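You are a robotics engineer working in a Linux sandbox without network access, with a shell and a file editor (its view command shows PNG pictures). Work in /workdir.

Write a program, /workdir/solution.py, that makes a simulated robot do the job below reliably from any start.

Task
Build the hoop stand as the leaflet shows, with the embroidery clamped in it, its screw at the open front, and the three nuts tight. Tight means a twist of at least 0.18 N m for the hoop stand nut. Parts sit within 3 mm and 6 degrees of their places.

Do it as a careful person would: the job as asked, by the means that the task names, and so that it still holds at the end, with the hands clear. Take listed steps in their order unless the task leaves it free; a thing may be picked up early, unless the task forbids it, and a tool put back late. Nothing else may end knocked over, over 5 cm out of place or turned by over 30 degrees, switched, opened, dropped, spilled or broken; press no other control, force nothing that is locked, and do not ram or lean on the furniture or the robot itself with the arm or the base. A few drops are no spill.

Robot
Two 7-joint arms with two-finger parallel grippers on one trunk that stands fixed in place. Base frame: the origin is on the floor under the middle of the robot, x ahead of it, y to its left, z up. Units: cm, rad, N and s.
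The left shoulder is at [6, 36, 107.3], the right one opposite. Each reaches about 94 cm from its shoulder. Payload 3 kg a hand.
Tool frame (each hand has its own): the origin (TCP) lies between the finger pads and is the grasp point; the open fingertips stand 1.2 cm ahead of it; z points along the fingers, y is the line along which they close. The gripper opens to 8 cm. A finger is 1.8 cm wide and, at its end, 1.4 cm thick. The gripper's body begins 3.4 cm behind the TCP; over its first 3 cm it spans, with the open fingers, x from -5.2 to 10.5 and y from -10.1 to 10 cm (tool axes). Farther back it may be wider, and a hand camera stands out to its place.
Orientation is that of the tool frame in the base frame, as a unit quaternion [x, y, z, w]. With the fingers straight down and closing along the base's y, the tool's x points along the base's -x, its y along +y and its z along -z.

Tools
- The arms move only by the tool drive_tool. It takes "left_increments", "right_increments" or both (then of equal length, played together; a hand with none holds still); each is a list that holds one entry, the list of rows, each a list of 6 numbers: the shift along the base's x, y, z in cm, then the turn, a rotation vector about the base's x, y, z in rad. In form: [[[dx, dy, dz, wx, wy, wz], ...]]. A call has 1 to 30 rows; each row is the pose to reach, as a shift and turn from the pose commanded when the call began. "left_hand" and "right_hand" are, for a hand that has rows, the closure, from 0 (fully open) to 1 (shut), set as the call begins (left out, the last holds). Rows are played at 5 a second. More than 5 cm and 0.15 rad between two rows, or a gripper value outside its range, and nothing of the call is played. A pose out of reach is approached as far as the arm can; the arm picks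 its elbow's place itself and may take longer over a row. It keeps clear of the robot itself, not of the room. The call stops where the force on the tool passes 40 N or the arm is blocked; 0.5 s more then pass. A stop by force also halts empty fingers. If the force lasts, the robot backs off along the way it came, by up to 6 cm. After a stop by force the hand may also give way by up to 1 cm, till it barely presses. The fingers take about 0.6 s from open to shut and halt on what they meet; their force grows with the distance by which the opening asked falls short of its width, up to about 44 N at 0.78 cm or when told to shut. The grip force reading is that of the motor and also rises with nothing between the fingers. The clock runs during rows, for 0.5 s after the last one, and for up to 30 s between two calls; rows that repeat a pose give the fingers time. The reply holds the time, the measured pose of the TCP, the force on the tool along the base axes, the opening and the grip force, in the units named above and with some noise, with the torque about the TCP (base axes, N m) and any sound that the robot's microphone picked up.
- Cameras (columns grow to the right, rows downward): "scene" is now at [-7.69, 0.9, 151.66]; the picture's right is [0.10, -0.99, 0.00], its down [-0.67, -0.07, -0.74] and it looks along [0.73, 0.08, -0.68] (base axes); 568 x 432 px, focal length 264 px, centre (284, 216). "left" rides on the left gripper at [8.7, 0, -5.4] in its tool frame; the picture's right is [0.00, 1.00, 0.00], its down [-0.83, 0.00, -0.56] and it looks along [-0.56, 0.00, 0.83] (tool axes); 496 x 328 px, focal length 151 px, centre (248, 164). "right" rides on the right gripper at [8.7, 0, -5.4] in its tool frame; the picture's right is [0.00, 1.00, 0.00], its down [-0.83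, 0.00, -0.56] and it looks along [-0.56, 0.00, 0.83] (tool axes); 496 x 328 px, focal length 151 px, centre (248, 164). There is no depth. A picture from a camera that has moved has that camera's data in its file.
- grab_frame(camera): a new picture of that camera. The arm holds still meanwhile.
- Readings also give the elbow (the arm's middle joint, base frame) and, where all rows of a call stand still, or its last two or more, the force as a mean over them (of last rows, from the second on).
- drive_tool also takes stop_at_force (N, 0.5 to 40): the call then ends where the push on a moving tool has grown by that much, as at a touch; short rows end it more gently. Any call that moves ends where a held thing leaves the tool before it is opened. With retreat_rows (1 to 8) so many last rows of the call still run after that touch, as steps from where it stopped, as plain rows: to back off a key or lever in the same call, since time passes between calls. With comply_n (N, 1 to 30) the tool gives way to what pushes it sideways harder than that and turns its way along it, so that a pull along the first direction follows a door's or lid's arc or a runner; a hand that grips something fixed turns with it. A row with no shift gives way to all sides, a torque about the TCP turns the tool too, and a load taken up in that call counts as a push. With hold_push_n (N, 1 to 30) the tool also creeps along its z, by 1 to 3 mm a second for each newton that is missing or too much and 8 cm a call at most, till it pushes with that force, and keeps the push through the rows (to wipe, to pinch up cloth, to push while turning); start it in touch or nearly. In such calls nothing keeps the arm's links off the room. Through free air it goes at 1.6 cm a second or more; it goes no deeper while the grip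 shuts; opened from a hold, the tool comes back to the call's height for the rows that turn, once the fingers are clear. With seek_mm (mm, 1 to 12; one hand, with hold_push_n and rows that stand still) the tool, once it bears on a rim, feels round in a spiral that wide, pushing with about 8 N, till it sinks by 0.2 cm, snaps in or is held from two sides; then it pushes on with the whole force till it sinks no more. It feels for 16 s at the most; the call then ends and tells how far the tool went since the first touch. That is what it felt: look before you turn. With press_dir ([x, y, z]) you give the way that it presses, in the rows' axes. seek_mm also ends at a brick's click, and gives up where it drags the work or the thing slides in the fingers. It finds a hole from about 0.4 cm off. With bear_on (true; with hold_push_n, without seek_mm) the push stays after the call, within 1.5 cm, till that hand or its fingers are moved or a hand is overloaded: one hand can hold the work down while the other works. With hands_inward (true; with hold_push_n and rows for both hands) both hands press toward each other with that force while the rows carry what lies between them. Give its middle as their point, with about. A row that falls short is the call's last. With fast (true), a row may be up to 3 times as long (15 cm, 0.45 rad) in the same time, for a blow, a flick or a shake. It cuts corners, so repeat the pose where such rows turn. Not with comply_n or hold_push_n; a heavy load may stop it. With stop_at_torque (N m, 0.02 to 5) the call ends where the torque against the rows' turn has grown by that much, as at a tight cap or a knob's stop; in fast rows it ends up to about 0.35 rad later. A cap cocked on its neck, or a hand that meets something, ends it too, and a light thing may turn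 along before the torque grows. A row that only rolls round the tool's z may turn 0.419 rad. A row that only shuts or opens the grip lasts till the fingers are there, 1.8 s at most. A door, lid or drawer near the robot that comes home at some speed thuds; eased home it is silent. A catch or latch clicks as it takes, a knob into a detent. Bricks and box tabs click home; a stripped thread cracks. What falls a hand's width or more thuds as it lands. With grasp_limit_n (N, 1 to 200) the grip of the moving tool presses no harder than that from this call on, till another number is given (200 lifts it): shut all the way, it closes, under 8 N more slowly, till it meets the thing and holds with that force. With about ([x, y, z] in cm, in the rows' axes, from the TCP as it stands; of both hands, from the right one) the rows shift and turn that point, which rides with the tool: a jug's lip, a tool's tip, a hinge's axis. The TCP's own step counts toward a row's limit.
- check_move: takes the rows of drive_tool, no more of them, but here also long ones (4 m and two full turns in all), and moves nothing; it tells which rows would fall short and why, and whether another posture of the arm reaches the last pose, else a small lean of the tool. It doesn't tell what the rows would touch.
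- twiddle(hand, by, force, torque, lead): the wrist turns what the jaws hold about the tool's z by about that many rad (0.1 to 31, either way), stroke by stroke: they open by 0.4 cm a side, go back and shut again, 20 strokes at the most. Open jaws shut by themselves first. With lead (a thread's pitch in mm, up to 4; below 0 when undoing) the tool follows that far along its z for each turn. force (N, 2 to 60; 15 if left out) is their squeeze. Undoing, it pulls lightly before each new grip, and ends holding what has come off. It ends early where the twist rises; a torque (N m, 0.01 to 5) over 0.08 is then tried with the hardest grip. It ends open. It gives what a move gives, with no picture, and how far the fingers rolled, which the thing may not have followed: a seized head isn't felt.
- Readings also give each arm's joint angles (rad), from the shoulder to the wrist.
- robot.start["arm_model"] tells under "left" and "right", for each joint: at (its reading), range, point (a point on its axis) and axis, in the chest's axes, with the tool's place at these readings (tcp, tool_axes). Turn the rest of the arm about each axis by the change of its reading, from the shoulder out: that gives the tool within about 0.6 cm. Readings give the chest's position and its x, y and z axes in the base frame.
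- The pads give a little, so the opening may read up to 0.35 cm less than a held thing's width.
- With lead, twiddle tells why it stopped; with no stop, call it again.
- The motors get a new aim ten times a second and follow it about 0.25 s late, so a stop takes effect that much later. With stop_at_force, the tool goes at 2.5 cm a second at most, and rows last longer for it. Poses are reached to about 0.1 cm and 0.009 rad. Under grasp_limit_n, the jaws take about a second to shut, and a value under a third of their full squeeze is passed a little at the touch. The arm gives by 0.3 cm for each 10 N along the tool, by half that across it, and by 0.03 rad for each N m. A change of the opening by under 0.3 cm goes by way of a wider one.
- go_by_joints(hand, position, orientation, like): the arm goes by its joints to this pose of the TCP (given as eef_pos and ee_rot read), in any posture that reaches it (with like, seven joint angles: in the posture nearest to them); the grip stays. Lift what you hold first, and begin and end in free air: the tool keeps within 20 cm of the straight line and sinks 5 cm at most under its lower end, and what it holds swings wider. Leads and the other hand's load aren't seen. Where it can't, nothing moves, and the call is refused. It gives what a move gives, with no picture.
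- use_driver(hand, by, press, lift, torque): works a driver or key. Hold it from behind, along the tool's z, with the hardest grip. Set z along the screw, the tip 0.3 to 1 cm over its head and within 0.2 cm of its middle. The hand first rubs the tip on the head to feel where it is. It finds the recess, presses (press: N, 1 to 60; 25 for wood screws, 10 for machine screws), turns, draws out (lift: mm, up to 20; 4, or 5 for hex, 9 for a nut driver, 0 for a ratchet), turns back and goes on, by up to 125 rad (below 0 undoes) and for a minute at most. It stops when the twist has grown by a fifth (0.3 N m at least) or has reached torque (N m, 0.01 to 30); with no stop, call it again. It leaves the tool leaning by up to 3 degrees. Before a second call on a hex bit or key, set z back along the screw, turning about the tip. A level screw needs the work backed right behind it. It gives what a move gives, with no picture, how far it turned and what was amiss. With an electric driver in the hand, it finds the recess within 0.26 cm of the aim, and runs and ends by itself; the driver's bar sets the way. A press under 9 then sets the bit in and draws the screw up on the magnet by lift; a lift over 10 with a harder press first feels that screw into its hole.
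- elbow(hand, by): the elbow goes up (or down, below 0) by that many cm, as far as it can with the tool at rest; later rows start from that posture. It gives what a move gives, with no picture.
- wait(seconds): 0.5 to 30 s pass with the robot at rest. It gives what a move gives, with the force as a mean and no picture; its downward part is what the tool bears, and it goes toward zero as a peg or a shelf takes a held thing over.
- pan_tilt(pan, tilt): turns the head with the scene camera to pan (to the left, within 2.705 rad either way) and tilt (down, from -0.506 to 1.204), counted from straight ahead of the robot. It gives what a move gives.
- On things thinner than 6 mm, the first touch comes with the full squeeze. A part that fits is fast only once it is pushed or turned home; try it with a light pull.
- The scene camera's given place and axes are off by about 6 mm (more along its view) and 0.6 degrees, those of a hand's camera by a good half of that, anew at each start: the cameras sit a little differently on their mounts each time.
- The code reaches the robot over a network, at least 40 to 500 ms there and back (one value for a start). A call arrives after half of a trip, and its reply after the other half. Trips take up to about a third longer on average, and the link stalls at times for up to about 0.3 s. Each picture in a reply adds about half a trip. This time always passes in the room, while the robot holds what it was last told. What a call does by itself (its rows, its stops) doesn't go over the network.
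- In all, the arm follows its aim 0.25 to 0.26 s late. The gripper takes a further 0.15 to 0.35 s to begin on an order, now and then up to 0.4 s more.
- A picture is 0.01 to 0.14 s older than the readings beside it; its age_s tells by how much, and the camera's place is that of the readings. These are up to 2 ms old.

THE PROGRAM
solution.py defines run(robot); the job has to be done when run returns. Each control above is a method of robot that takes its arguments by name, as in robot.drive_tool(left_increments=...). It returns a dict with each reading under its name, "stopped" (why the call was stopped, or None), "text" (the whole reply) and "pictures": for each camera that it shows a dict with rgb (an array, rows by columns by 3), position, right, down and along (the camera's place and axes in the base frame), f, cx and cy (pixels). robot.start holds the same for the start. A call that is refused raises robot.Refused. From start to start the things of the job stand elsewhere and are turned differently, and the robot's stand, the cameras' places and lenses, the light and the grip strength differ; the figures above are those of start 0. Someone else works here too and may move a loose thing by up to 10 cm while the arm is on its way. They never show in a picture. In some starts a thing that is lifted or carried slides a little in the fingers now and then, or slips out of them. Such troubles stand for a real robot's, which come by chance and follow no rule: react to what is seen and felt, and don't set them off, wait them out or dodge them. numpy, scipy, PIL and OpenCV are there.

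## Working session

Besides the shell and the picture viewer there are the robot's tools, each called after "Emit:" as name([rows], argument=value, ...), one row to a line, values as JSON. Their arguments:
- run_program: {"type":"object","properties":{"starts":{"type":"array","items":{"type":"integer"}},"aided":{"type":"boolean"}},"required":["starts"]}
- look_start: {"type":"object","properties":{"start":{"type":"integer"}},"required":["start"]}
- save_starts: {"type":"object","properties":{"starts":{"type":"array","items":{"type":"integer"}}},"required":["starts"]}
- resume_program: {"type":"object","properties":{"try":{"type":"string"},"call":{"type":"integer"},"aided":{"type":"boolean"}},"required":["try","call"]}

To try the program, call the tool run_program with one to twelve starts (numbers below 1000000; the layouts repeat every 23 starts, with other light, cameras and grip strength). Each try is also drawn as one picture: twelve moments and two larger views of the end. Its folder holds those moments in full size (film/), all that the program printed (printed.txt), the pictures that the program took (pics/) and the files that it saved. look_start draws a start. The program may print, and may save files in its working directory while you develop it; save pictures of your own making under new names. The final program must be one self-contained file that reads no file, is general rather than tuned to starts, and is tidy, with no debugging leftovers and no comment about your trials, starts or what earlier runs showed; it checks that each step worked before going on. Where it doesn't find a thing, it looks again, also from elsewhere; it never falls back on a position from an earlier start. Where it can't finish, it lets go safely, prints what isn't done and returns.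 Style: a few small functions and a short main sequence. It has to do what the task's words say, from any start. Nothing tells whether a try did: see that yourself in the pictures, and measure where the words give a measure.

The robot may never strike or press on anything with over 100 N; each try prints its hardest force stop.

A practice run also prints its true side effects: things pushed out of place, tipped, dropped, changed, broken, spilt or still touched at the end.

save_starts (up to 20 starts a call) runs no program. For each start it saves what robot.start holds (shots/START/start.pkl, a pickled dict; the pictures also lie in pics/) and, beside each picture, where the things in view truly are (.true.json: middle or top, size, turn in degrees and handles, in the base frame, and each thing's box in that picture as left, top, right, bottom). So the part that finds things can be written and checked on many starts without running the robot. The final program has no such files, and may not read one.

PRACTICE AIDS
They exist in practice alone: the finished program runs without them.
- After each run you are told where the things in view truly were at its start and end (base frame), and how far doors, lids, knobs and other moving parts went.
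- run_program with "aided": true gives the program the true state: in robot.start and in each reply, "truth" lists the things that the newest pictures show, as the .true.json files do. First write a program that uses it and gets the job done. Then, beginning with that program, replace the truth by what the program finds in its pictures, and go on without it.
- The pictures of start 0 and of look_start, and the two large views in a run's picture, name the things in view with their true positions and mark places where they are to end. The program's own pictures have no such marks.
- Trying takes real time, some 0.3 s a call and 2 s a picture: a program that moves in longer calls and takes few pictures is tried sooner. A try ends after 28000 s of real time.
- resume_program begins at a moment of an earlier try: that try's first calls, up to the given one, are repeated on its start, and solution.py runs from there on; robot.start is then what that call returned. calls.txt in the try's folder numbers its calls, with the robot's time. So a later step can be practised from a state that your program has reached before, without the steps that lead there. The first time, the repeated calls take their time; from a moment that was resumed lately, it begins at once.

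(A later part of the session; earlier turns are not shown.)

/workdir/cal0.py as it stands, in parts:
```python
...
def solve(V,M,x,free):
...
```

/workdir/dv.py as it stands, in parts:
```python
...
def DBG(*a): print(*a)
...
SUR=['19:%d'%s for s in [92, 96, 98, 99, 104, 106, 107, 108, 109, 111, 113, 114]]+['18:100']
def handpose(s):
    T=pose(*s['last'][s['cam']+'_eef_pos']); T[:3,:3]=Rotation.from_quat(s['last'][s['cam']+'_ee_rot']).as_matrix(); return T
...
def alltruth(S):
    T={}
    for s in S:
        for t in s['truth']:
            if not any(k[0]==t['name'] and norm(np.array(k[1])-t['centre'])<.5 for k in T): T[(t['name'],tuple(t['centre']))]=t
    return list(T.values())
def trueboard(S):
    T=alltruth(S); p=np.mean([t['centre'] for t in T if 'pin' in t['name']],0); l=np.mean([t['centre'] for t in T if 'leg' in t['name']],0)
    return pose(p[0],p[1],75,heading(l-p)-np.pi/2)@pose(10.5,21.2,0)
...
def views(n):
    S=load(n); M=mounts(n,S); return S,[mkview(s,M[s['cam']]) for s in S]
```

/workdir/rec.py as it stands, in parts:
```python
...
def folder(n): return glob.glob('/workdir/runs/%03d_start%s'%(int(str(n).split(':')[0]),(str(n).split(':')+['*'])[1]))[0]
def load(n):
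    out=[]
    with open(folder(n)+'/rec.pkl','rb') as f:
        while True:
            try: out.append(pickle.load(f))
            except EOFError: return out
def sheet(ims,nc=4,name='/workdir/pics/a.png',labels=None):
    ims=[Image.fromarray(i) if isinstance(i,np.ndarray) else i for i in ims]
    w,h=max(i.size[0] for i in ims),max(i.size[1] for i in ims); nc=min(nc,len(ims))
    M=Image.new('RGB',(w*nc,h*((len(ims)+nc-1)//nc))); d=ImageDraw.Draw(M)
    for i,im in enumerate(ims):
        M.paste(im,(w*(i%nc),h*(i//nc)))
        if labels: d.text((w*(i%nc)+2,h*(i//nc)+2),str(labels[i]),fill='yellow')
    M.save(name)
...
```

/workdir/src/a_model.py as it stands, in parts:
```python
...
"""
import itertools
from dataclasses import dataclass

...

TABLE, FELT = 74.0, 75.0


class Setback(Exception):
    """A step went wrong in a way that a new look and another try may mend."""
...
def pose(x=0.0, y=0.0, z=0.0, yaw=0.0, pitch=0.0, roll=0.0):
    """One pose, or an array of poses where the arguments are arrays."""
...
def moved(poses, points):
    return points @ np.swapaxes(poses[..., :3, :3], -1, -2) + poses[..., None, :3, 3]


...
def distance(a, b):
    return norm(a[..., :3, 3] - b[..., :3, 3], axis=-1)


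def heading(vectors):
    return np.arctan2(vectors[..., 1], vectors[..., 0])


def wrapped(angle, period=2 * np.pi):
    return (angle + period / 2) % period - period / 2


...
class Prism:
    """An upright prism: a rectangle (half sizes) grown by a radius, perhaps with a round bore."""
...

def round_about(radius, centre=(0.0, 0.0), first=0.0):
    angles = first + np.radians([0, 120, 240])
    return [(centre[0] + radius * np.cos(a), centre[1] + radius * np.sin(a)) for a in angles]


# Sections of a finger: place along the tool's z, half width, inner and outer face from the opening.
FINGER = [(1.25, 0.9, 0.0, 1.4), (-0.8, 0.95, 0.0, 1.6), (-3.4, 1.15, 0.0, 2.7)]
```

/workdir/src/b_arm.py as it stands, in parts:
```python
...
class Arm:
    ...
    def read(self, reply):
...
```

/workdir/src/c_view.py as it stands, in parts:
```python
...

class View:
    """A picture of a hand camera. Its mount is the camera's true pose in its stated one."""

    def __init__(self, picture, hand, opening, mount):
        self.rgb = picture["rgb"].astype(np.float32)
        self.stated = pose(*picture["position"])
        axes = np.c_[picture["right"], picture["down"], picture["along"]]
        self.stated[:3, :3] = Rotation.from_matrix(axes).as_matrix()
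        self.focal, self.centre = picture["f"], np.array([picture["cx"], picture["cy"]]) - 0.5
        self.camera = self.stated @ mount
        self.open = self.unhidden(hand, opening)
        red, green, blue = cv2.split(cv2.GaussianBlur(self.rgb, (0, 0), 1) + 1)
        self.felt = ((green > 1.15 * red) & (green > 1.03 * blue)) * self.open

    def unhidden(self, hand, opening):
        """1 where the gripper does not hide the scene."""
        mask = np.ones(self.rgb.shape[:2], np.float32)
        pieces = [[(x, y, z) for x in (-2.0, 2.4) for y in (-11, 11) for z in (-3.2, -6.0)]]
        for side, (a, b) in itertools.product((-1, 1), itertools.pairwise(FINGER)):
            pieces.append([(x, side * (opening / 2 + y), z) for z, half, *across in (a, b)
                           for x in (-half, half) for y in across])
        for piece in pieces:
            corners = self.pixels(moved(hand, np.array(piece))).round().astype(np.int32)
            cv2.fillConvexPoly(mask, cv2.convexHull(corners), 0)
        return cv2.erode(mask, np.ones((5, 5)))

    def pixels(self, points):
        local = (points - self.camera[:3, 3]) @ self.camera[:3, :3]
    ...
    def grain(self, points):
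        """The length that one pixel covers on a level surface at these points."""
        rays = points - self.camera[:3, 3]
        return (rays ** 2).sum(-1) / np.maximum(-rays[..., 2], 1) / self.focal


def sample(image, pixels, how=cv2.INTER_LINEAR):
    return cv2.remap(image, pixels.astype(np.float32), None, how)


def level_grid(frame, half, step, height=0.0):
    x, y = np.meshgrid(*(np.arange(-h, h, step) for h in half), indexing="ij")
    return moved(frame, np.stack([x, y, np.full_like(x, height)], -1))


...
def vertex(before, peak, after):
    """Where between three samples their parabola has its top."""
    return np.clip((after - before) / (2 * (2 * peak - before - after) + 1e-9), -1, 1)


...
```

View /workdir/pics/a.png

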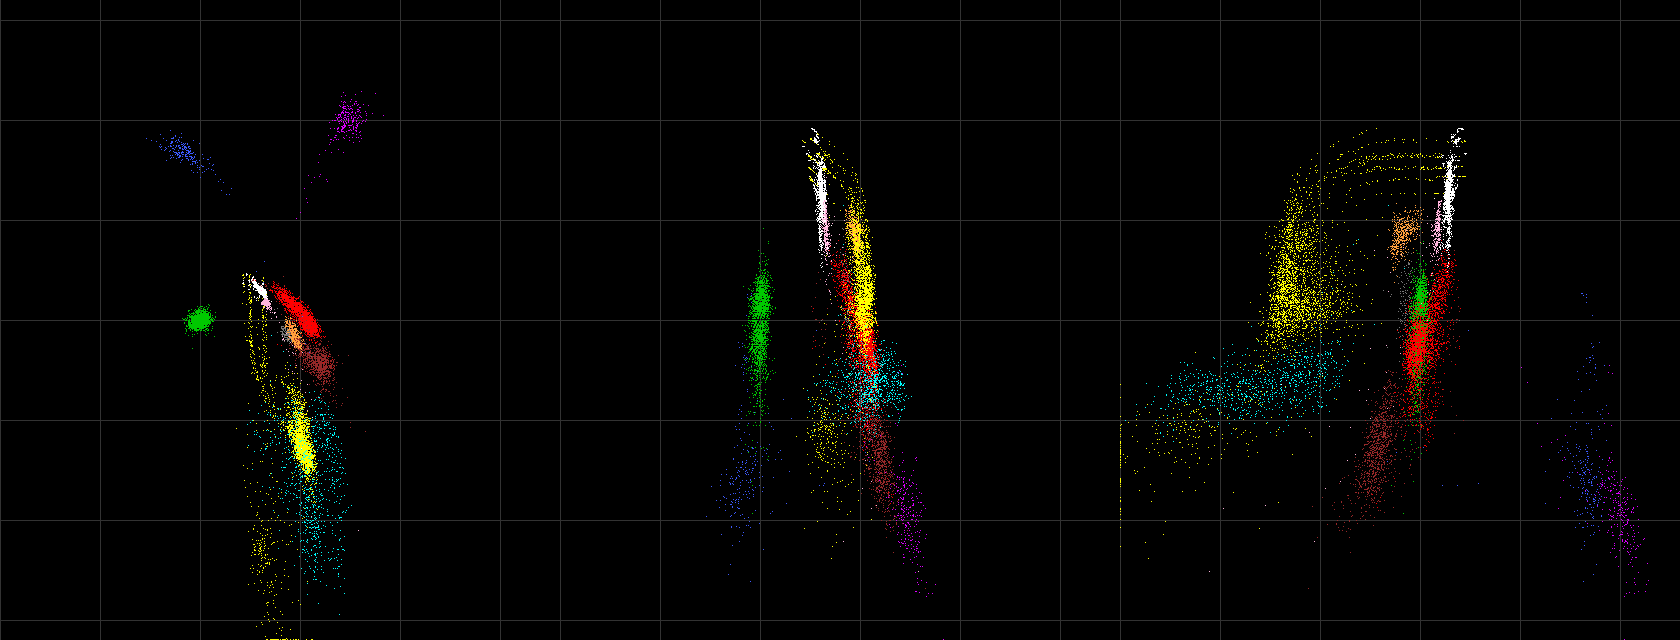

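```bash
cd /workdir && python3 - <<'EOF'
s=open('src/a_model.py').read()
s=s[:s.index('\n\n# Sections of a finger')]
s=s.replace('''

def round_about(''','''
    def rim(self, spacing, inner=False):
        """Points round the prism at height 0, with the normals of its wall there."""
        radius = self.bore if inner else self.radius
        points, normals = [], []
        for k, signs in enumerate([(1, 1), (-1, 1), (-1, -1), (1, -1)]):
            corner = np.multiply(self.half, signs)
            count = int(radius * np.pi / 2 / spacing) + (1 if any(self.half) else 3)
            angles = list((k + (np.arange(count) + 0.5) / count) * np.pi / 2)
            centres = [corner] * count
            count = int(np.ceil(2 * self.half[k % 2] / spacing))
            angles += [(k + 1) * np.pi / 2] * count
            centres += [corner * (1 - (2 * n + 1) / count * np.eye(2)[k % 2]) for n in range(count)]
            normals += [(np.cos(a), np.sin(a), 0) for a in angles]
            points += [(*(centre + self.at), 0) for centre in centres]
        normals = np.array(normals)
        return points + radius * normals, -normals if inner else normals


def round_about(''')
s+='''

# ---------------------------------------------------------------- the kit

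@dataclass(frozen=True)
class Kind:
    """A kind of part. Its frame lies in the middle of its foot, with z along its axis."""
    name: str
    count: int
    body: tuple
    holes: tuple = ()
    colours: tuple = ()     # the first is the one that it is sought by
    level: float = 0.0      # the height of the section that it is sought by
    folds: int = 0          # its symmetry about z; 0 if it is round
    width: float = 0.0      # where it is gripped
    offset: float = 0.0     # of the grip from the axis
    tips: float = 0.0       # height of the fingertips over its foot
    entry: float = 0.0      # how far it slides down into its place
    drop: float = 0.0       # the last piece of that way, which it falls by itself
    rolls: bool = False     # it may lie on its side

    @property
    def height(self):
        return max(prism.top for prism in self.body)

    @property
    def radius(self):
        return max(norm(prism.at) + norm(prism.half) + prism.radius for prism in self.body)


RING_CENTRE = (-2.07, 0.0)
MORTISES = round_about(8.8, RING_CENTRE)
PIN_HOLES = [(6.7, 9.0), (6.7, -9.0)]
REEL = dict(body=(Prism(1.38, 0, 0.2), Prism(1.28, 0.2, 3.6), Prism(1.38, 3.6, 3.8)),
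            holes=(Prism(0.37, 0, 3.8),), level=1.5, width=2.6, tips=1.2, entry=4.7, rolls=True)

BASE = Kind("base", 1, (Prism(1.3, 0, 2, half=(7.6, 9.7)),),
            (*(Prism(0.04, 0.5, 2, at, (0.7, 0.7)) for at in MORTISES),
             *(Prism(0.34, 0.5, 2, at) for at in PIN_HOLES)), ("pale wood",), level=2.0, folds=1)
PIN = Kind("pin", 2, (Prism(0.3, 0, 6.2),), (), ("brass",),
           level=4.0, width=0.6, tips=3.7, entry=1.5, rolls=True)
PURPLE = Kind("purple reel", 1, colours=("purple", "white"), **REEL)
BLUE = Kind("blue reel", 1, colours=("blue", "white"), **REEL)
LEG = Kind("leg", 3, (Prism(0.05, 0, 1.3, half=(0.63, 0.63)), Prism(0.1, 1.3, 9.3, half=(0.9, 0.9)),
                      Prism(0.25, 9.3, 13.25)), (), ("walnut", "steel"),
           level=6.0, folds=4, width=0.5, tips=9.7, entry=1.3, rolls=True)
RING = Kind("seat ring", 1, (Prism(7.95, 0, 1, bore=6.15), *(Prism(1, 0, 2.35, at) for at in round_about(8.8))),
            tuple(Prism(0.37, 0, 2.35, at) for at in round_about(8.8)), ("pale wood",),
            level=1.3, folds=3, width=1.8, offset=7.05, tips=0.15, entry=3.95)
HOOP = Kind("hoop", 1, (Prism(7.6, 0, 1.4, bore=6.85), Prism(0.25, 0.45, 0.95, (-8.4, -0.5), (0, 1.35))),
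            (), ("bamboo", "steel"), level=1.2, folds=1, width=0.75, offset=7.22, tips=0.4, entry=1.4)
DISC = Kind("disc", 3, (Prism(1.8, 0, 0.9),), (Prism(0.37, 0, 0.9),), ("walnut",),
            level=1.1, width=3.6, tips=-0.15, entry=1.6, drop=0.4)
NUT = Kind("nut", 3, (Prism(0.7, 0, 0.4), Prism(1.27, 0.4, 1.4)), (Prism(0.27, 0, 1.4),), ("brass",),
           level=1.0, width=2.6, tips=0.3, entry=0.15)

# The felt board with all that stands fixed on and round it.
BOARD = Kind("board", 1, (
    Prism(0, -9, -1, half=(60, 90)),                                            # table
    Prism(0, -1, 0, half=(17.3, 39.8)),                                         # felt and rim
    Prism(0, 0, 1.4, (-10.5, 28.5), (1.8, 7.0)),                                # rack of the legs
    Prism(0, 0, 1.4, (-10.5, -21.2), (1.2, 3.0)),                               # rack of the pins
    *(Prism(1.0, 0, 1.2, (-10.5, y)) for y in (3.6, 10.2, 16.8)),               # pegs of the discs
    *(Prism(1.3, 0, 0.8, at) for at in round_about(7.05, (4.4, 25.5), np.pi)),  # rests of the ring
    *(Prism(0, -1, top, (27.2 + back, 7.9), (10, 22.5))
      for back, top in ((0, 5), (2, 10), (4, 15), (6, 20), (8, 26))),           # leaflet
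    Prism(0, -9, 90, (0, 70), (90, 10))))                                       # wall

# Sections of a finger: place along the tool's z, half width, inner and outer face from the opening.
FINGER = [(1.25, 0.9, 0.0, 1.4), (-0.8, 0.95, 0.0, 1.6), (-3.4, 1.15, 0.0, 2.7)]


@dataclass(eq=False)
class Thing:
    kind: Kind
    pose: np.ndarray


def gap(points, things, far=3.0):
    """The distance of each point from the nearest of the things, if that is less than far."""
    flat = points.reshape(-1, 3).astype(np.float32)
    least = np.full(len(flat), far, np.float32)
    for thing in things:
        local = moved(inv(thing.pose).astype(np.float32), flat)
        for prism in thing.kind.body:
            near = np.flatnonzero((local[:, 2] < prism.top + far)
                                  & (np.abs(local[:, 1] - prism.at[1]) < prism.half[1] + prism.radius + far))
            least[near] = np.minimum(least[near], prism.gap(local[near]))
    return least.reshape(points.shape[:-1])
'''
s=s.replace("import itertools\n","import functools\nimport itertools\n").replace("TABLE, FELT = 74.0, 75.0\n","TABLE, FELT = 74.0, 75.0\nUP = np.array([0.0, 0.0, 1.0])\n")
open('src/a_model.py','w').write(s)
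s=open('src/c_view.py').read()
s=s.replace('''class View:''','''# Ranges of log(red / green), log(blue / green) and log(green), all counted from the felt's.
COLOURS = {
    "pale wood": [(0.36, 0.7), (-0.33, 0.05), (0.15, 2)],
    "bamboo": [(0.38, 0.7), (-0.7, -0.05), (-0.3, 2)],
    "walnut": [(0.36, 0.85), (-0.4, 0.22), (-3, 0.2)],
    "brass": [(0.15, 0.9), (-4, -0.38), (-2, 2)],
    "steel": [(0.17, 0.39), (0.02, 0.4), (-1, 2)],
    "white": [(0.17, 0.39), (0.02, 0.4), (0.0, 2)],
    "purple": [(0.4, 1.2), (0.5, 2), (-3, 1)],
    "blue": [(-0.6, 0.25), (0.45, 2), (-3, 1)],
}


class View:''')
s=s.replace('''* self.open

''','''* self.open
        felt = np.median(self.rgb[self.felt > 0], 0) if self.felt.sum() > 300 else np.array([67, 88, 72])
        self.even = ((self.rgb + 3) / (felt + 3)).astype(np.float32)
        self.shares = {}

    def share(self, *colours):
        """From 0 to 1 for each pixel: how well it has one of these colours."""
        for colour in set(colours) - set(self.shares):
            red, green, blue = cv2.split(np.log(cv2.GaussianBlur(self.even, (0, 0), 0.6)))
            inside = [np.minimum(value - low, high - value) / soft for value, (low, high), soft
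                      in zip((red - green, blue - green, green), COLOURS[colour], (0.08, 0.12, 0.4))]
            self.shares[colour] = np.clip(np.min(inside, 0) + 0.5, 0, 1) * self.open
        return np.max([self.shares[colour] for colour in colours], 0)

''',1)
open('src/c_view.py','w').write(s)
EOF
cat > src/d_find.py <<'EOF'


# ---------------------------------------------------------------- finding things

@functools.cache
def edges(kind):
    """Samples of the level edges: points, normals of the wall, and +1 on top or -1 below."""
    spacing = 0.35 if kind.radius > 5 else 0.15
    found = []
    for prism in kind.body:
        for inner in (False, True)[:1 + bool(prism.bore)]:
            points, normals = prism.rim(spacing, inner)
            found += [(points + UP * prism.top, normals, 1), (points + UP * prism.bottom, normals, -1)]
    for hole in kind.holes:
        points, normals = hole.rim(0.15)
        found.append((points + UP * hole.top, -normals, 1))
    return [np.concatenate(part) for part in zip(*((p, n, np.full(len(p), f)) for p, n, f in found))]


def outline(thing, view, others):
    """The edges of a thing that a view shows: points in its frame, and outward normals in the picture."""
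    eye = moved(inv(thing.pose), view.camera[None, :3, 3])[0]
    points, normals, faces = edges(thing.kind)
    rays = (eye - points) / norm(eye - points, axis=1, keepdims=True)
    wall, lid = (rays * normals).sum(1), rays[:, 2] * faces
    shown = (lid > 0.1) | (wall > 0.3)
    outward = np.where(lid[:, None] > 0.1, normals, UP * faces[:, None])
    found = [(points[shown], np.cross(UP, normals[shown]), outward[shown])]
    for prism in thing.kind.body:
        rim, normals = prism.rim(prism.radius / 30)
        facing = ((eye - rim) * normals).sum(1) > 0
        heights = np.arange(prism.bottom + 0.2, prism.top - 0.1, 0.15)[:, None]
        for k in np.flatnonzero(facing != np.roll(facing, 1)):
            side = np.cross(eye - rim[k], UP)
            side *= np.sign(side[:2] @ (rim[k, :2] - prism.at)) / norm(side)
            found.append((rim[k] + UP * heights, UP + 0 * heights, side + 0 * heights))
    points, along, outward = (np.concatenate(part) for part in zip(*found))
    pixels, along, outward = (view.pixels(moved(thing.pose, points + 0.01 * d)) for d in (0, along, outward))
    normals = (along - pixels) @ [[0, 1], [-1, 0]]
    normals *= (np.sign((normals * (outward - pixels)).sum(1)) / (norm(normals, axis=1) + 1e-9))[:, None]
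    rays = moved(thing.pose, points[:, None] + (eye - points)[:, None] * np.linspace(0.08, 0.85, 24)[:, None] ** 2)
    clear = gap(rays, [thing, *others], far=0.0).min(1) > -0.02
    clear &= sample(view.open, pixels[None] + 3 * normals * [[[1]], [[-1]]]).min(0) > 0.9
    return points[clear], normals[clear]


def nearest_edges(view, colours, pixels, normals, span):
    """How far along each normal the picture has an edge of such a colour, and how clear that is."""
    steps = np.arange(-span - 2, span + 2.1, 0.5)
    lines = pixels[:, None] + normals[:, None] * steps[:, None]
    tones = sample(view.even, lines, cv2.INTER_CUBIC) @ [[0.15, 1, 0], [0.15, -1, -0.7], [0.1, 0, 0.7]]
    slope = norm(tones[:, 5:-1] - tones[:, 2:-4] + tones[:, 4:-2] - tones[:, 1:-5], axis=-1)
    slope /= 2 * tones[..., 0].mean(1, keepdims=True) + 0.2
    own = sample(view.share(*colours), lines)
    peak = slope[:, 1:-1]
    worth = peak * (peak >= np.maximum(slope[:, :-2], slope[:, 2:])) * (own[:, :-8] + 0.15) * (1 - 0.6 * own[:, 8:])
    worth *= 1 - 0.4 * (steps[4:-4] / span) ** 2
    rows, best = np.arange(len(lines)), worth.argmax(1)
    shift = steps[best + 4] + 0.5 * vertex(*(slope[rows, best + k] for k in range(3)))
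    return shift, np.clip(worth[rows, best] / 0.1 - 0.2, 0, 1)


def fit(thing, views, others, play, frame=None, search=0.6):
    """Fits the thing's outline to the pictures. Returns its pose and the share of the outline that agrees.

    play says how freely it may shift along and turn about the frame's axes, in the order of pose().
    """
    frame = thing.pose if frame is None else frame
    rest, play, values = inv(frame) @ thing.pose, np.array(play, float), np.zeros(6)
    for stage, reach in enumerate(search * np.array([1, 0.7, 0.4, 0.2, 0.1])):
        now = Thing(thing.kind, frame @ pose(*values * play) @ rest)
        if stage in (0, 2):
            outlines = [(view, *outline(now, view, others)) for view in views]
        seen = []
        for view, points, normals in outlines:
            if len(points) > 5:
                pixels = view.pixels(moved(now.pose, points))
                span = int(np.clip(reach * view.focal / distance(view.camera, now.pose) + 1, 2, 16))
                shift, worth = nearest_edges(view, thing.kind.colours, pixels, normals, span)
                seen.append((view, points, normals, pixels + normals * shift[:, None], worth, span + 0 * worth))
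        if not seen:
            return thing.pose, 0.0
        worth, span = (np.concatenate([entry[k] for entry in seen]) for k in (4, 5))
        for softness in (0.6, 0.4, 0.25, 0.25):
            trials = frame @ pose(*((values + 1e-3 * np.eye(7, 6, -1)) * play).T) @ rest
            errors = np.concatenate([((view.pixels(moved(trials, points)) - found) * normals).sum(-1)
                                     for view, points, normals, found, *_ in seen], 1)
            slopes = (errors[1:] - errors[0]) / 1e-3
            weighted = slopes * 0.5 * worth / (1 + (errors[0] / (softness * span)) ** 2)
            values -= np.linalg.solve(weighted @ slopes.T + np.eye(6), weighted @ errors[0] + values)
    DBGFIT(locals())
    return frame @ pose(*values * play) @ rest, float((worth * (np.abs(errors[0]) < 1)).sum() / (len(worth) + 8))


def consensus(views, grid, image):
    """The mean of what the views show at the points of a grid, the sharper ones counting more."""
    total = weight = 1e-3
    for view in views:
        pixels, sharpness = view.pixels(grid), view.grain(grid) ** -2
        total = total + sharpness * sample(image(view), pixels)
        weight = weight + sharpness * sample(view.open, pixels)
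    return (total / (weight + 0.05)).astype(np.float32)


def find_board(views):
    grid = level_grid(pose(78, 0, FELT), (35, 70), 0.2)
    felt = (consensus(views, grid, lambda view: view.felt) > 0.35).astype(np.uint8)
    points = grid[cv2.morphologyEx(felt, cv2.MORPH_OPEN, np.ones((7, 7))) > 0]
    if len(points) < 1000:
        raise Setback("the felt board is not in sight")
    (x, y), size, angle = cv2.minAreaRect(points[:, :2].astype(np.float32))
    DBG('board', size)
    return Thing(BOARD, pose(x, y, FELT, wrapped(np.radians(angle), np.pi / 2)))


def guesses(kind, views, board, rest):
    """Likely poses of things of a kind that rest in this way (a pose over the board's middle)."""
    step = 0.2
    lying = abs(rest[2, 2]) < 0.5
    level = rest[2, 3] + rest[2, 2] * kind.level
    grid = level_grid(board, (30, 58), step, level)
    votes = consensus(views, grid, lambda view: view.share(kind.colours[0]))
    folds = 1 if lying else kind.folds
    yaws = np.arange(0, 2 * np.pi / folds - 0.01, np.radians(7.5)) if folds else [0.0]
    size = round(max(kind.radius, lying * kind.height / 2) / step) + 5
    patch = level_grid(pose(step / 2, step / 2), [(size + 0.5) * step - 1e-6] * 2, step, level)
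    if not lying:
        patch[..., 2] = rest[2, 3] + rest[2, 2] * min(kind.level, max(p.top for p in kind.body[:2]) - 0.4) * (kind is not RING) + .5 * (kind is RING)
    scores = []
    for yaw in yaws:
        gaps = gap(patch, [Thing(kind, pose(yaw=yaw) @ rest)])
        inside, around = gaps <= 0, (gaps > 0.3) & (gaps < 0.9)
        scores.append(cv2.filter2D(votes, -1, inside / inside.sum() - around / around.sum()))
    best, turn = np.max(scores, 0), np.argmax(scores, 0)
    peaks = np.argwhere((best == cv2.dilate(best, np.ones((13, 13)))) & (best > 0.15))
    peaks = sorted(map(tuple, peaks), key=lambda peak: -best[peak])[:kind.count + 1]
    return [(best[peak], pose(*grid[peak][:2], FELT, heading(board[:2, 0]) + yaws[turn[peak]]) @ rest) for peak in peaks]
EOF
cat >> dv.py <<'EOF'
FITS=[]
def DBGFIT(l): FITS[:]=[l]
def drawfit(k=0,size=300,l=None):
    l=l or FITS[0]; view,points,normals,found,worth,_=l['seen'][k]
    px=view.pixels(moved(l['trials'][0],points)); c=(px.min(0)+px.max(0))/2; h=(px.max(0)-px.min(0)).max()/2+6; z=size/2/h
    A=np.array([[-z,0,size/2+z*c[0]],[0,-z,size/2+z*c[1]]]); im=cv2.warpAffine(view.rgb,A,(size,size),flags=cv2.INTER_CUBIC).clip(0,255).astype(np.uint8)
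    for p,q,w in zip(px@A[:,:2].T+A[:,2],found@A[:,:2].T+A[:,2],worth):
        cv2.line(im,tuple(p.round().astype(int)),tuple(q.round().astype(int)) if w>.2 else tuple(p.round().astype(int)),(0,255,255) if w>.5 else (255,0,0))
    return im
NAMES={'base':'stand base','pin':'pin','purple reel':'purple','blue reel':'blue','leg':'leg','seat ring':'ring','hoop':'beaded','disc':'disc','nut':'stand nut'}
KINDS=[BASE,RING,HOOP,LEG,PURPLE,BLUE,PIN,DISC,NUT]
def err(kind,P,T):
    """error of pose P against nearest truth: dx,dy,dz,dyaw(deg),dtilt"""
    best=None
    for t in T:
        if NAMES[kind.name] not in t['name']: continue
        y=np.radians(t['yaw']+90); c=np.array(t['centre'],float)
        c[:2]+=np.array([np.cos(y),np.sin(y)])*{'seat ring':-.95,'hoop':.6}.get(kind.name,0)
        d=moved(P,np.array([[0,0,kind.height/2]]))[0]-c
        e=np.r_[d,np.degrees(wrapped(heading(P[:2,0])-y,2*np.pi/kind.folds)) if kind.folds else 0,np.degrees(np.arccos(min(1,P[2,2])))-t['tilt']]
        if best is None or norm(d)<norm(best[:3]): best=e
    return best if best is not None else np.full(5,99.)
EOF
cat > t3.py <<'EOF'
import dv
from dv import *
ims=[]
for n in ['19:98','19:104']:
    S,V=views(n); W=[v for s,v in zip(S,V) if s['tag'][0]=='s']; B=find_board(W).pose; print(B[:2,3],trueboard(S)[:2,3], find_board(V[:2]).pose[:2,3])
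    for z,cs in ((1.3,['pale wood','brass','steel']),(1.3,['walnut','bamboo','blue'])):
        g=level_grid(B,(26,56),.15,z); ims.append((np.stack([consensus(W,g,lambda v:v.share(c)) for c in cs],-1)*255).astype(np.uint8)[::-1,::-1])
for k in (5,11):
    v=V[k]; ims.append(cv2.resize((v.rgb*(.6+.4*v.open[...,None])).astype(np.uint8)[::-1,::-1],None,fx=1.5,fy=1.5)[:340])
sheet(ims,2)
EOF
python3 t3.py
```

```text
board (75.80000305175781, 31.0)
board (30.575429916381836, 75.62285614013672)
[76.1  2.5] [76.   2.5] [75.78   2.502]
board (75.79998779296875, 30.799999237060547)
board (30.799999237060547, 75.59998321533203)
[76.  12.5] [76.  12.5] [76.  12.4]
```

View /workdir/pics/a.png

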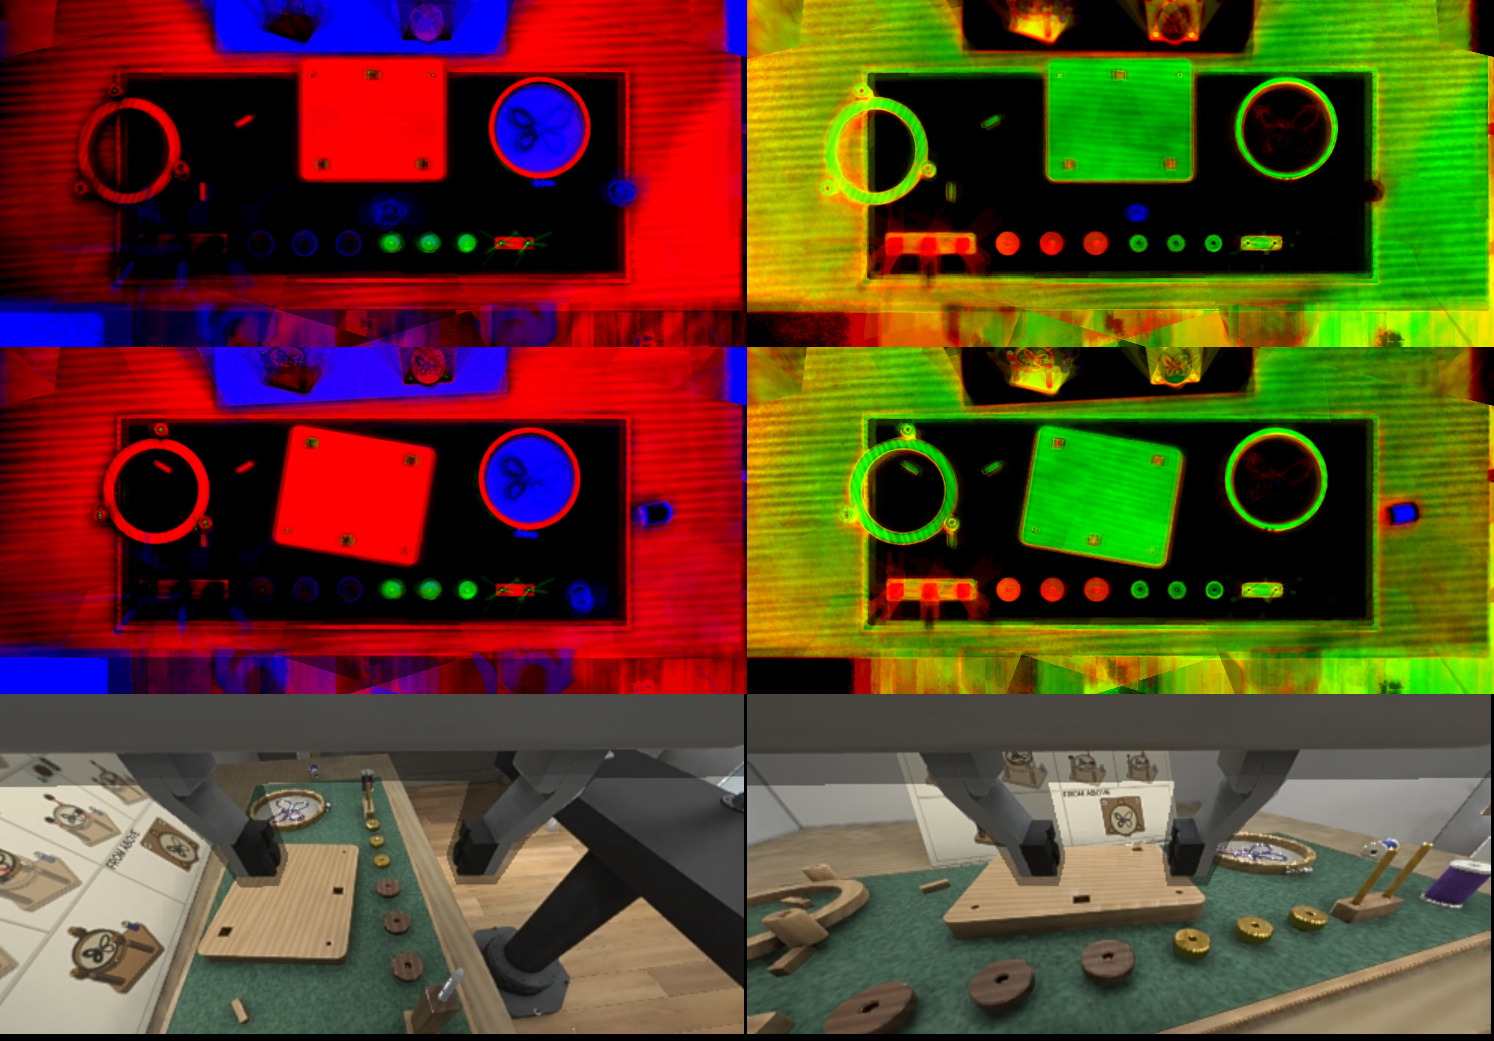

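```bash
cd /workdir && python3 - <<'EOF'
s=open('src/d_find.py').read()
s=s[:s.index('def guesses')].replace("    DBG('board', size)\n","").replace("(x, y), size, angle","(x, y), _, angle")
s+='''def guesses(kind, views, board, rest):
    """Likely poses of things of a kind that rest in this way (a pose over the board's middle)."""
    step, lying = 0.2, lies(rest)
    level = rest[2, 3] + rest[2, 2] * kind.level
    grid = level_grid(board, (27, 58), step, level)
    folds = 1 if lying else kind.folds
    yaws = np.arange(0, 2 * np.pi / folds - 0.01, np.radians(7.5)) if folds else [0.0]
    size = round((kind.height / 2 if lying else kind.radius) / step) + 5.49
    patch = level_grid(pose(step / 2, step / 2), (size * step, size * step), step, level)
    scores = np.zeros((len(yaws), *grid.shape[:2]), np.float32)
    for colour, weight, prisms in kind.signs or [(kind.colours[0], 1, kind.body)]:
        votes = consensus(views, grid, lambda view: view.share(colour))
        for score, yaw in zip(scores, yaws):
            local = moved(inv(pose(yaw=yaw) @ rest), patch)
            gaps = np.min([prism.gap(local) for prism in prisms], 0)
            inside, around = gaps <= 0, (gaps > 0.3) & (gaps < 0.9)
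            score += weight * cv2.filter2D(votes, -1, inside / inside.sum() - around / around.sum())
    best, turn = scores.max(0), scores.argmax(0)
    peaks = np.argwhere((best == cv2.dilate(best, np.ones((13, 13)))) & (best > 0.15))
    peaks = sorted(map(tuple, peaks), key=lambda peak: -best[peak])[:kind.count + 1]
    return [(best[peak], pose(*grid[peak][:2], FELT, heading(board[:2, 0]) + yaws[turn[peak]]) @ rest)
            for peak in peaks]


def lies(where):
    return abs(where[2, 2]) < 0.6


def middle(thing):
    return moved(thing.pose, UP[None] * thing.kind.height / 2)[0]


def nearest_views(views, point, count=5):
    showing = [view for view in views if sample(view.open, view.pixels(point[None, None]))[0, 0] > 0.5]
    return sorted(showing, key=lambda view: view.grain(point))[:count]


def candidates(kind, views, known, heights):
    """Things of a kind that the views may show, apart from the known ones, the likeliest first."""
    rests = [pose(z=height) for height in heights]
    if kind.rolls:
        thick = max(prism.half[0] + prism.radius for prism in kind.body)
        rests += [pose(-kind.height / 2, 0, height + thick, pitch=np.pi / 2) for height in heights]
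    found = []
    for score, where in itertools.chain(*(guesses(kind, views, known[0].pose, rest) for rest in rests)):
        thing = Thing(kind, where)
        lean = 0.1 if kind is RING else 0.01
        play = (0.5, 0.5, 0.7, 0.1 if kind.folds or lies(where) else 0, lean, lean)
        for search in (1.2, 0.4):
            near = nearest_views(views, middle(thing))
            thing.pose, support = fit(thing, near, known, play, pose(*middle(thing)), search)
        found.append((score, support, thing))
    return sorted(found, key=lambda entry: -entry[0] * entry[1])
'''
open('src/d_find.py','w').write(s)
s=open('src/a_model.py').read()
s=s.replace("    folds: int = 0 ","    signs: tuple = ()       # colours, weights and prisms that it is sought by instead\n    folds: int = 0 ")
a=s.index('BASE = Kind'); b=s.index('PIN = Kind')
s=s[:a]+'''PLATE = (Prism(1.3, 0, 2, half=(7.6, 9.7)),)
SOCKETS = (*(Prism(0.04, 0.5, 2, at, (0.7, 0.7)) for at in MORTISES),
           *(Prism(0.34, 0.5, 2, at) for at in PIN_HOLES))
SEAT, BOSSES = (Prism(7.95, 0, 1, bore=6.15),), tuple(Prism(1, 0, 2.35, at) for at in round_about(8.8))
RIM, SCREW = (Prism(7.6, 0, 1.4, bore=6.85),), (Prism(0.25, 0.4, 1.0, (-8.4, -0.5), (0, 1.35)),)

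BASE = Kind("base", 1, PLATE, SOCKETS, ("pale wood",), level=1.95, folds=1,
            signs=(("pale wood", 1, PLATE), ("pale wood", -0.5, SOCKETS)))
'''+s[b:]
a=s.index('RING = Kind'); b=s.index('DISC = Kind')
s=s[:a]+'''RING = Kind("seat ring", 1, SEAT + BOSSES, tuple(Prism(0.37, 0, 2.35, boss.at) for boss in BOSSES), ("wood",),
            level=0.95, signs=(("pale wood", 0.5, SEAT), ("wood", 0.5, SEAT), ("wood", 0.5, BOSSES)),
            folds=3, width=1.8, offset=7.05, tips=0.15, entry=3.95)
HOOP = Kind("hoop", 1, RIM + SCREW, (), ("wood", "steel"),
            level=0.6, signs=(("white", 1, (Prism(6.85, 0, 1),)), ("steel", 0.5, SCREW)),
            folds=1, width=0.75, offset=7.22, tips=0.4, entry=1.4)
'''+s[b:]
s=s.replace("level=1.1, width=3.6","level=0.85, width=3.6").replace("FINGER = [(1.25, 0.9, 0.0, 1.4), (-0.8, 0.95, 0.0, 1.6), (-3.4, 1.15, 0.0, 2.7)]","FINGER = [(1.2, 0.9, 0.0, 1.4), (-0.8, 0.9, 0.0, 1.5), (-3.4, 1.1, 1.0, 3.0)]")
open('src/a_model.py','w').write(s)
s=open('src/c_view.py').read()
s=s.replace('"bamboo"','"wood"').replace("for x in (-2.0, 2.4) for y in (-11, 11) for z in (-3.2, -6.0)","for x in (-2, 2) for y in (-11, 11) for z in (-3.7, -6)")
open('src/c_view.py','w').write(s)
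EOF
cat > t4.py <<'EOF'
from dv import *
from multiprocessing import Pool
cv2.setNumThreads(1)
def one(n):
    S,V=views(n); T=alltruth(S); W=[v for s,v in zip(S,V) if s['tag'][0]=='s']; known=[find_board(W)]; out=[]
    for kind in KINDS:
        t=time.time(); C=candidates(kind,W,known,[.4] if kind in (RING,DISC) else [0]); got=[]; rest=[]
        for c in C:
            if any(norm(middle(c[2])-middle(g[2]))<1 and lies(c[2].pose)==lies(g[2].pose) for g in got): continue
            (got if len(got)<kind.count else rest).append(c)
        known+=[g[2] for g in got]
        out+=[(kind.name,n,g[0],g[1],err(kind,g[2].pose,T),rest[0][:2] if rest else (0,0),time.time()-t) for g in got]
    pickle.dump([(k.kind.name,k.pose) for k in known],open(folder(n)+'/known.pkl','wb'))
    return out
R=sum(Pool(2).map(one,SUR),[])
for kind in KINDS:
    r=[x for x in R if x[0]==kind.name]; E=np.array([x[4] for x in r]); sc=np.array([x[2:4] for x in r]); fs=max((x[5] for x in r),key=lambda a:a[0]*a[1])
    print(kind.name,len(r),'score',sc.min(0).round(2),np.median(sc,0).round(2),'false',np.round(fs,2),'med',np.median(E,0).round(2),'max',abs(E).max(0).round(2),'t %.1f'%np.mean([x[6] for x in r]))
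    for x in r:
        if norm(x[4][:3])>.4 or abs(x[4][3:]).max()>4: print('    ',x[1],np.round(x[2:4],2),x[4].round(2))
EOF
export OMP_NUM_THREADS=1; time python3 t4.py
```

```text
base 13 score [1.12 0.89] [1.32 0.92] false [0.69 0.37] med [-0.01 -0.05 -0.02  0.02  0.09] max [0.13 0.1  0.05 0.47 0.21] t 1.9
seat ring 13 score [0.5  0.69] [0.62 0.72] false [0.39 0.28] med [-0.01 -0.05 -0.03  0.03 -0.48] max [0.1  0.18 0.13 0.46 0.98] t 1.3
hoop 13 score [1.16 0.8 ] [1.21 0.84] false [0.49 0.32] med [ 0.01 -0.05  0.03  1.15  0.39] max [0.11 0.11 0.05 1.55 0.48] t 1.7
leg 39 score [0.38 0.07] [0.43 0.25] false [0.54 0.22] med [  0.27 -13.28  -4.85   0.31  89.74] max [33.96 82.13  6.79 27.56 90.38] t 6.0
     19:92 [0.4  0.28] [-0.47 -1.36 -4.95 -3.45 90.05]
     19:92 [0.53 0.17] [ -1.32 -13.61  -0.26 -20.96   1.43]
     19:92 [0.42 0.17] [ 0.35  0.86 -6.05 21.98 90.24]
     19:96 [0.51 0.35] [ 33.95 -39.38  -0.36  -2.68   0.45]
     19:96 [0.48 0.34] [ 33.96 -42.68   0.01   0.43   0.26]
     19:96 [0.42 0.29] [ -0.16   0.82  -4.85 -11.51  89.83]
     19:98 [0.49 0.19] [ -1.42 -13.28  -0.1  -27.13   2.68]
     19:98 [0.42 0.2 ] [ 0.22  1.17 -4.74 -8.06 90.08]
     19:98 [0.41 0.19] [10.34  1.83 -4.71 14.24 90.16]
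     19:99 [0.51 0.45] [ 31.93 -34.37  -0.04  -0.     0.05]
     19:99 [0.47 0.32] [ 24.91 -81.87  -6.51   0.31  89.57]
     19:99 [0.5 0.3] [ 31.63 -37.62   0.16   1.47   0.19]
     19:104 [0.38 0.32] [-0.3  -1.17 -5.23  6.91 90.27]
     19:104 [0.46 0.16] [ -1.63 -13.13  -0.01  16.52   1.31]
     19:104 [0.41 0.18] [ 0.06  0.76 -6.28  8.54 90.11]
     19:106 [0.4  0.33] [ 27.52 -25.98  -4.47  -0.59  89.88]
     19:106 [0.49 0.17] [ -1.57 -13.32  -0.2  -25.96   1.7 ]
     19:106 [0.41 0.16] [ 0.34  1.01 -5.47 11.62 89.98]
     19:107 [0.41 0.33] [-0.31  0.86 -5.11 27.56 90.1 ]
     19:107 [0.41 0.33] [  0.18  -0.36  -5.28 -13.41  89.76]
     19:107 [0.55 0.19] [ -1.41 -13.24  -0.06 -27.11   2.46]
     19:108 [0.42 0.29] [ 25.09 -81.89  -6.52 -10.34  89.74]
     19:108 [0.52 0.18] [ -1.53 -13.54  -0.24 -20.27   2.4 ]
     19:108 [0.43 0.14] [ 0.27  0.82 -5.7  12.01 90.18]
     19:109 [0.43 0.36] [ 24.47 -81.95  -6.57   5.03  89.68]
     19:109 [0.43 0.22] [ 0.48  0.93 -6.03 15.98 90.26]
     19:109 [0.5  0.07] [ 24.27 -75.5    0.     3.66   0.07]
     19:111 [0.54 0.42] [ 31.98 -30.82  -0.06   0.     0.  ]
     19:111 [0.41 0.36] [ 0.23 -0.51 -5.05  9.09 90.09]
     19:111 [0.41 0.33] [-0.21  0.82 -5.27  4.84 90.38]
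     19:113 [0.43 0.3 ] [ 24.71 -81.85  -6.63   7.52  89.59]
     19:113 [0.5  0.19] [ -1.67 -13.25  -0.28 -23.6    0.54]
     19:113 [0.43 0.18] [ 0.1   0.87 -5.85  8.72 89.95]
     19:114 [0.44 0.3 ] [ 25.01 -81.85  -6.43  -1.37  89.84]
     19:114 [0.48 0.19] [ -1.57 -13.48  -0.07 -21.63   1.43]
     19:114 [0.41 0.16] [ 0.12  0.82 -6.3  13.94 90.19]
     18:100 [0.55 0.28] [ 33.16 -38.67  -0.33  -2.8    0.18]
     18:100 [0.47 0.23] [ 15.23 -74.34   0.14   0.57   0.48]
     18:100 [0.39 0.25] [ 25.1  -82.13  -6.79  -6.63  89.77]
purple reel 13 score [0.23 0.75] [0.35 0.81] false [0.41 0.38] med [ 0.06 -0.06 -0.01  0.    1.06] max [0.19 0.14 0.08 0.   1.48] t 1.0
blue reel 13 score [0.2  0.69] [0.37 0.77] false [0.73 0.31] med [ 0.02 -0.08 -0.01  0.    0.62] max [0.16 0.25 0.16 0.   2.93] t 1.0
pin 26 score [0.35 0.86] [0.54 0.92] false [0.43 0.4 ] med [ 0.04 -0.06 -0.12  0.    0.34] max [0.12 0.14 0.29 0.   0.62] t 1.2
disc 39 score [0.72 0.73] [0.8  0.82] false [0.55 0.8 ] med [ 0.03 -0.04 -0.04  0.    0.19] max [0.11 0.13 0.08 0.   0.51] t 0.5
nut 39 score [0.55 0.73] [0.68 0.83] false [0.15 0.05] med [ 0.03 -0.05 -0.09  0.    0.19] max [0.13 0.15 0.13 0.   0.37] t 0.5
real	1m46.778s
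user	3m17.612s
sys	0m2.179s
```

```bash
cd /workdir && python3 - <<'EOF'
s=open('src/d_find.py').read()
s=s.replace("grid = level_grid(board, (27, 58), step, level)","grid = level_grid(board @ pose(-2, 2), (22, 54), step, level)")
s=s.replace("votes = consensus(views, grid, lambda view: view.share(colour))","votes = np.maximum(consensus(views, grid, lambda view: view.share(colour) - view.felt), 0)")
s=s.replace("[:kind.count + 1]","[:2 * kind.count]")
open('src/d_find.py','w').write(s)
s=open('t4.py').read()
s=s.replace("for x in r:\n        if norm","for x in r[:12]:\n        if norm").replace("rest[0][:2] if rest else (0,0)","(*rest[0][:2],*(middle(rest[0][2])-known[0].pose[:3,3])) if rest else (0,0)")
open('t4.py','w').write(s)
EOF
export OMP_NUM_THREADS=1; time python3 t4.py
```

```text
base 13 score [1.12 0.89] [1.33 0.92] false [ 0.69  0.4  10.91  0.05  0.95] med [-0.01 -0.05 -0.02  0.02  0.09] max [0.13 0.1  0.05 0.47 0.21] t 1.7
seat ring 13 score [0.52 0.69] [0.66 0.72] false [  0.36   0.31   7.22 -25.04   1.09] med [-0.01 -0.05 -0.03  0.03 -0.48] max [0.1  0.18 0.13 0.46 0.98] t 1.2
hoop 13 score [1.16 0.8 ] [1.23 0.84] false [  0.48   0.22  17.42 -15.32   0.79] med [ 0.01 -0.05  0.03  1.15  0.39] max [0.11 0.11 0.05 1.55 0.48] t 1.7
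leg 39 score [0.36 0.3 ] [0.6  0.63] false [  0.53   0.37 -12.45  33.74   6.61] med [ 0.03  0.03 -0.04  0.34  0.55] max [27.08 38.05  6.41 44.3  90.26] t 10.5
     19:92 [0.73 0.6 ] [  0.1   -0.11  -0.   -27.75   1.42]
     19:96 [0.66 0.64] [  0.19  -0.05  -0.04 -30.25   1.64]
     19:96 [0.38 0.38] [ 9.58  6.06 -6.41 14.39 90.26]
     19:98 [0.71 0.55] [  0.08  -0.01  -0.   -43.07   0.8 ]
     19:98 [0.5  0.31] [-0.4  -0.71 -5.68  0.89 89.68]
     19:99 [0.72 0.6 ] [  0.15  -0.15  -0.03 -34.37   1.68]
     19:99 [0.36 0.45] [ 27.08 -38.05  -5.63  15.97  89.62]
purple reel 13 score [0.23 0.75] [0.37 0.81] false [ 0.38  0.38 -3.88 -3.49  2.31] med [ 0.06 -0.06 -0.01  0.    1.06] max [0.19 0.14 0.08 0.   1.52] t 0.9
blue reel 13 score [0.2  0.69] [0.36 0.77] false [  0.73   0.31  -5.76 -41.57   1.53] med [ 0.02 -0.08 -0.01  0.    0.62] max [0.16 0.25 0.16 0.   2.93] t 0.9
pin 26 score [0.39 0.86] [0.61 0.92] false [ 0.3   0.62 -0.01 30.15  0.74] med [ 0.04 -0.06 -0.12  0.    0.34] max [0.12 0.14 0.29 0.   0.62] t 1.3
disc 39 score [0.73 0.74] [0.8  0.83] false [  0.67   0.79 -10.24  23.56   0.12] med [ 0.03 -0.04 -0.04  0.    0.2 ] max [0.11 0.12 0.08 0.   0.51] t 0.6
nut 39 score [0.58 0.73] [0.7  0.83] false [0 0] med [ 0.03 -0.05 -0.09  0.    0.19] max [0.13 0.15 0.13 0.   0.37] t 0.5
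real	2m17.807s
user	4m10.819s
sys	0m1.675s
```

```bash
cd /workdir && cat > t5.py <<'EOF'
from dv import *
rng=np.random.default_rng(0); ims=[]; R={}; lab=[]
KN={k.name:k for k in KINDS+[BOARD]}
for i,n in enumerate(SUR[:12]):
    S,V=views(n); T=alltruth(S); B=trueboard(S)
    known=[Thing(KN[k],p) for k,p in pickle.load(open(folder(n)+'/known.pkl','rb')) if k!='leg']+[Thing(LEG,B@pose(-10.5,y)) for y in (23.5,28.5,33.5)]
    for s,v in zip(S,V):
        for kind in KINDS:
            if NAMES[kind.name] in s['tag'] or (kind is BASE and ('disc' in s['tag'] or 'nut' in s['tag'])):
                th=min((k for k in known if k.kind is kind),key=lambda k:distance(k.pose,handpose(s))); P=th.pose.copy()
                play=(.3,.3,0,.1*bool(kind.folds),0,0)
                if kind is RING or lies(P): play=(.3,.3,.2,.1,.05,.05)
                else: P=pose(P[0,3],P[1,3],75.6 if kind is DISC else round(P[2,3]),heading(P[:2,0]))
                P[:2,3]+=rng.normal(0,.15,2)
                Q,sup=fit(Thing(kind,P),[v],[k for k in known if k is not th],play)
                R.setdefault(kind.name+' '+s['cam'],[]).append(np.r_[err(kind,Q,T),sup])
                if i in (2,7) and not (kind is BASE and s['cam']=='left'): ims.append(drawfit(size=290)); lab.append('%.2f'%sup)
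for k,r in R.items(): r=np.array(r); print(k.ljust(18),'med',np.median(r,0).round(2),'sd',r.std(0).round(2),'minsup %.2f'%r[:,5].min())
sheet(ims,6,labels=lab)
EOF
python3 t5.py
```

```text
base left          med [-0.02 -0.    0.    0.03  0.    0.73] sd [0.07 0.08 0.   0.26 0.   0.08] minsup 0.57
leg left           med [0.03 0.02 0.03 1.37 0.   0.91] sd [0.05 0.07 0.   1.01 0.   0.02] minsup 0.85
seat ring left     med [-0.09 -0.07  0.04 -0.06 -0.12  0.72] sd [0.05 0.06 0.06 0.31 0.41 0.03] minsup 0.64
disc left          med [-0.02  0.02  0.05  0.    0.    0.81] sd [0.04 0.06 0.   0.   0.   0.06] minsup 0.66
pin right          med [ 0.01 -0.02  0.    0.    0.    0.87] sd [0.26 0.09 0.   0.   0.   0.05] minsup 0.76
base right         med [-0.01 -0.06  0.    0.12  0.    0.76] sd [0.09 0.06 0.   0.21 0.   0.04] minsup 0.66
nut right          med [-0.   -0.05  0.    0.    0.    0.79] sd [0.05 0.06 0.   0.   0.   0.07] minsup 0.66
purple reel right  med [ 0.07 -0.05  0.    0.    0.    0.72] sd [0.07 0.05 0.   0.   0.   0.05] minsup 0.61
blue reel right    med [ 0.04 -0.05  0.    0.    0.    0.75] sd [0.09 0.07 0.16 0.   0.53 0.06] minsup 0.63
hoop right         med [ 0.01 -0.03  0.    0.61  0.    0.73] sd [0.07 0.05 0.   0.7  0.   0.02] minsup 0.69
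```

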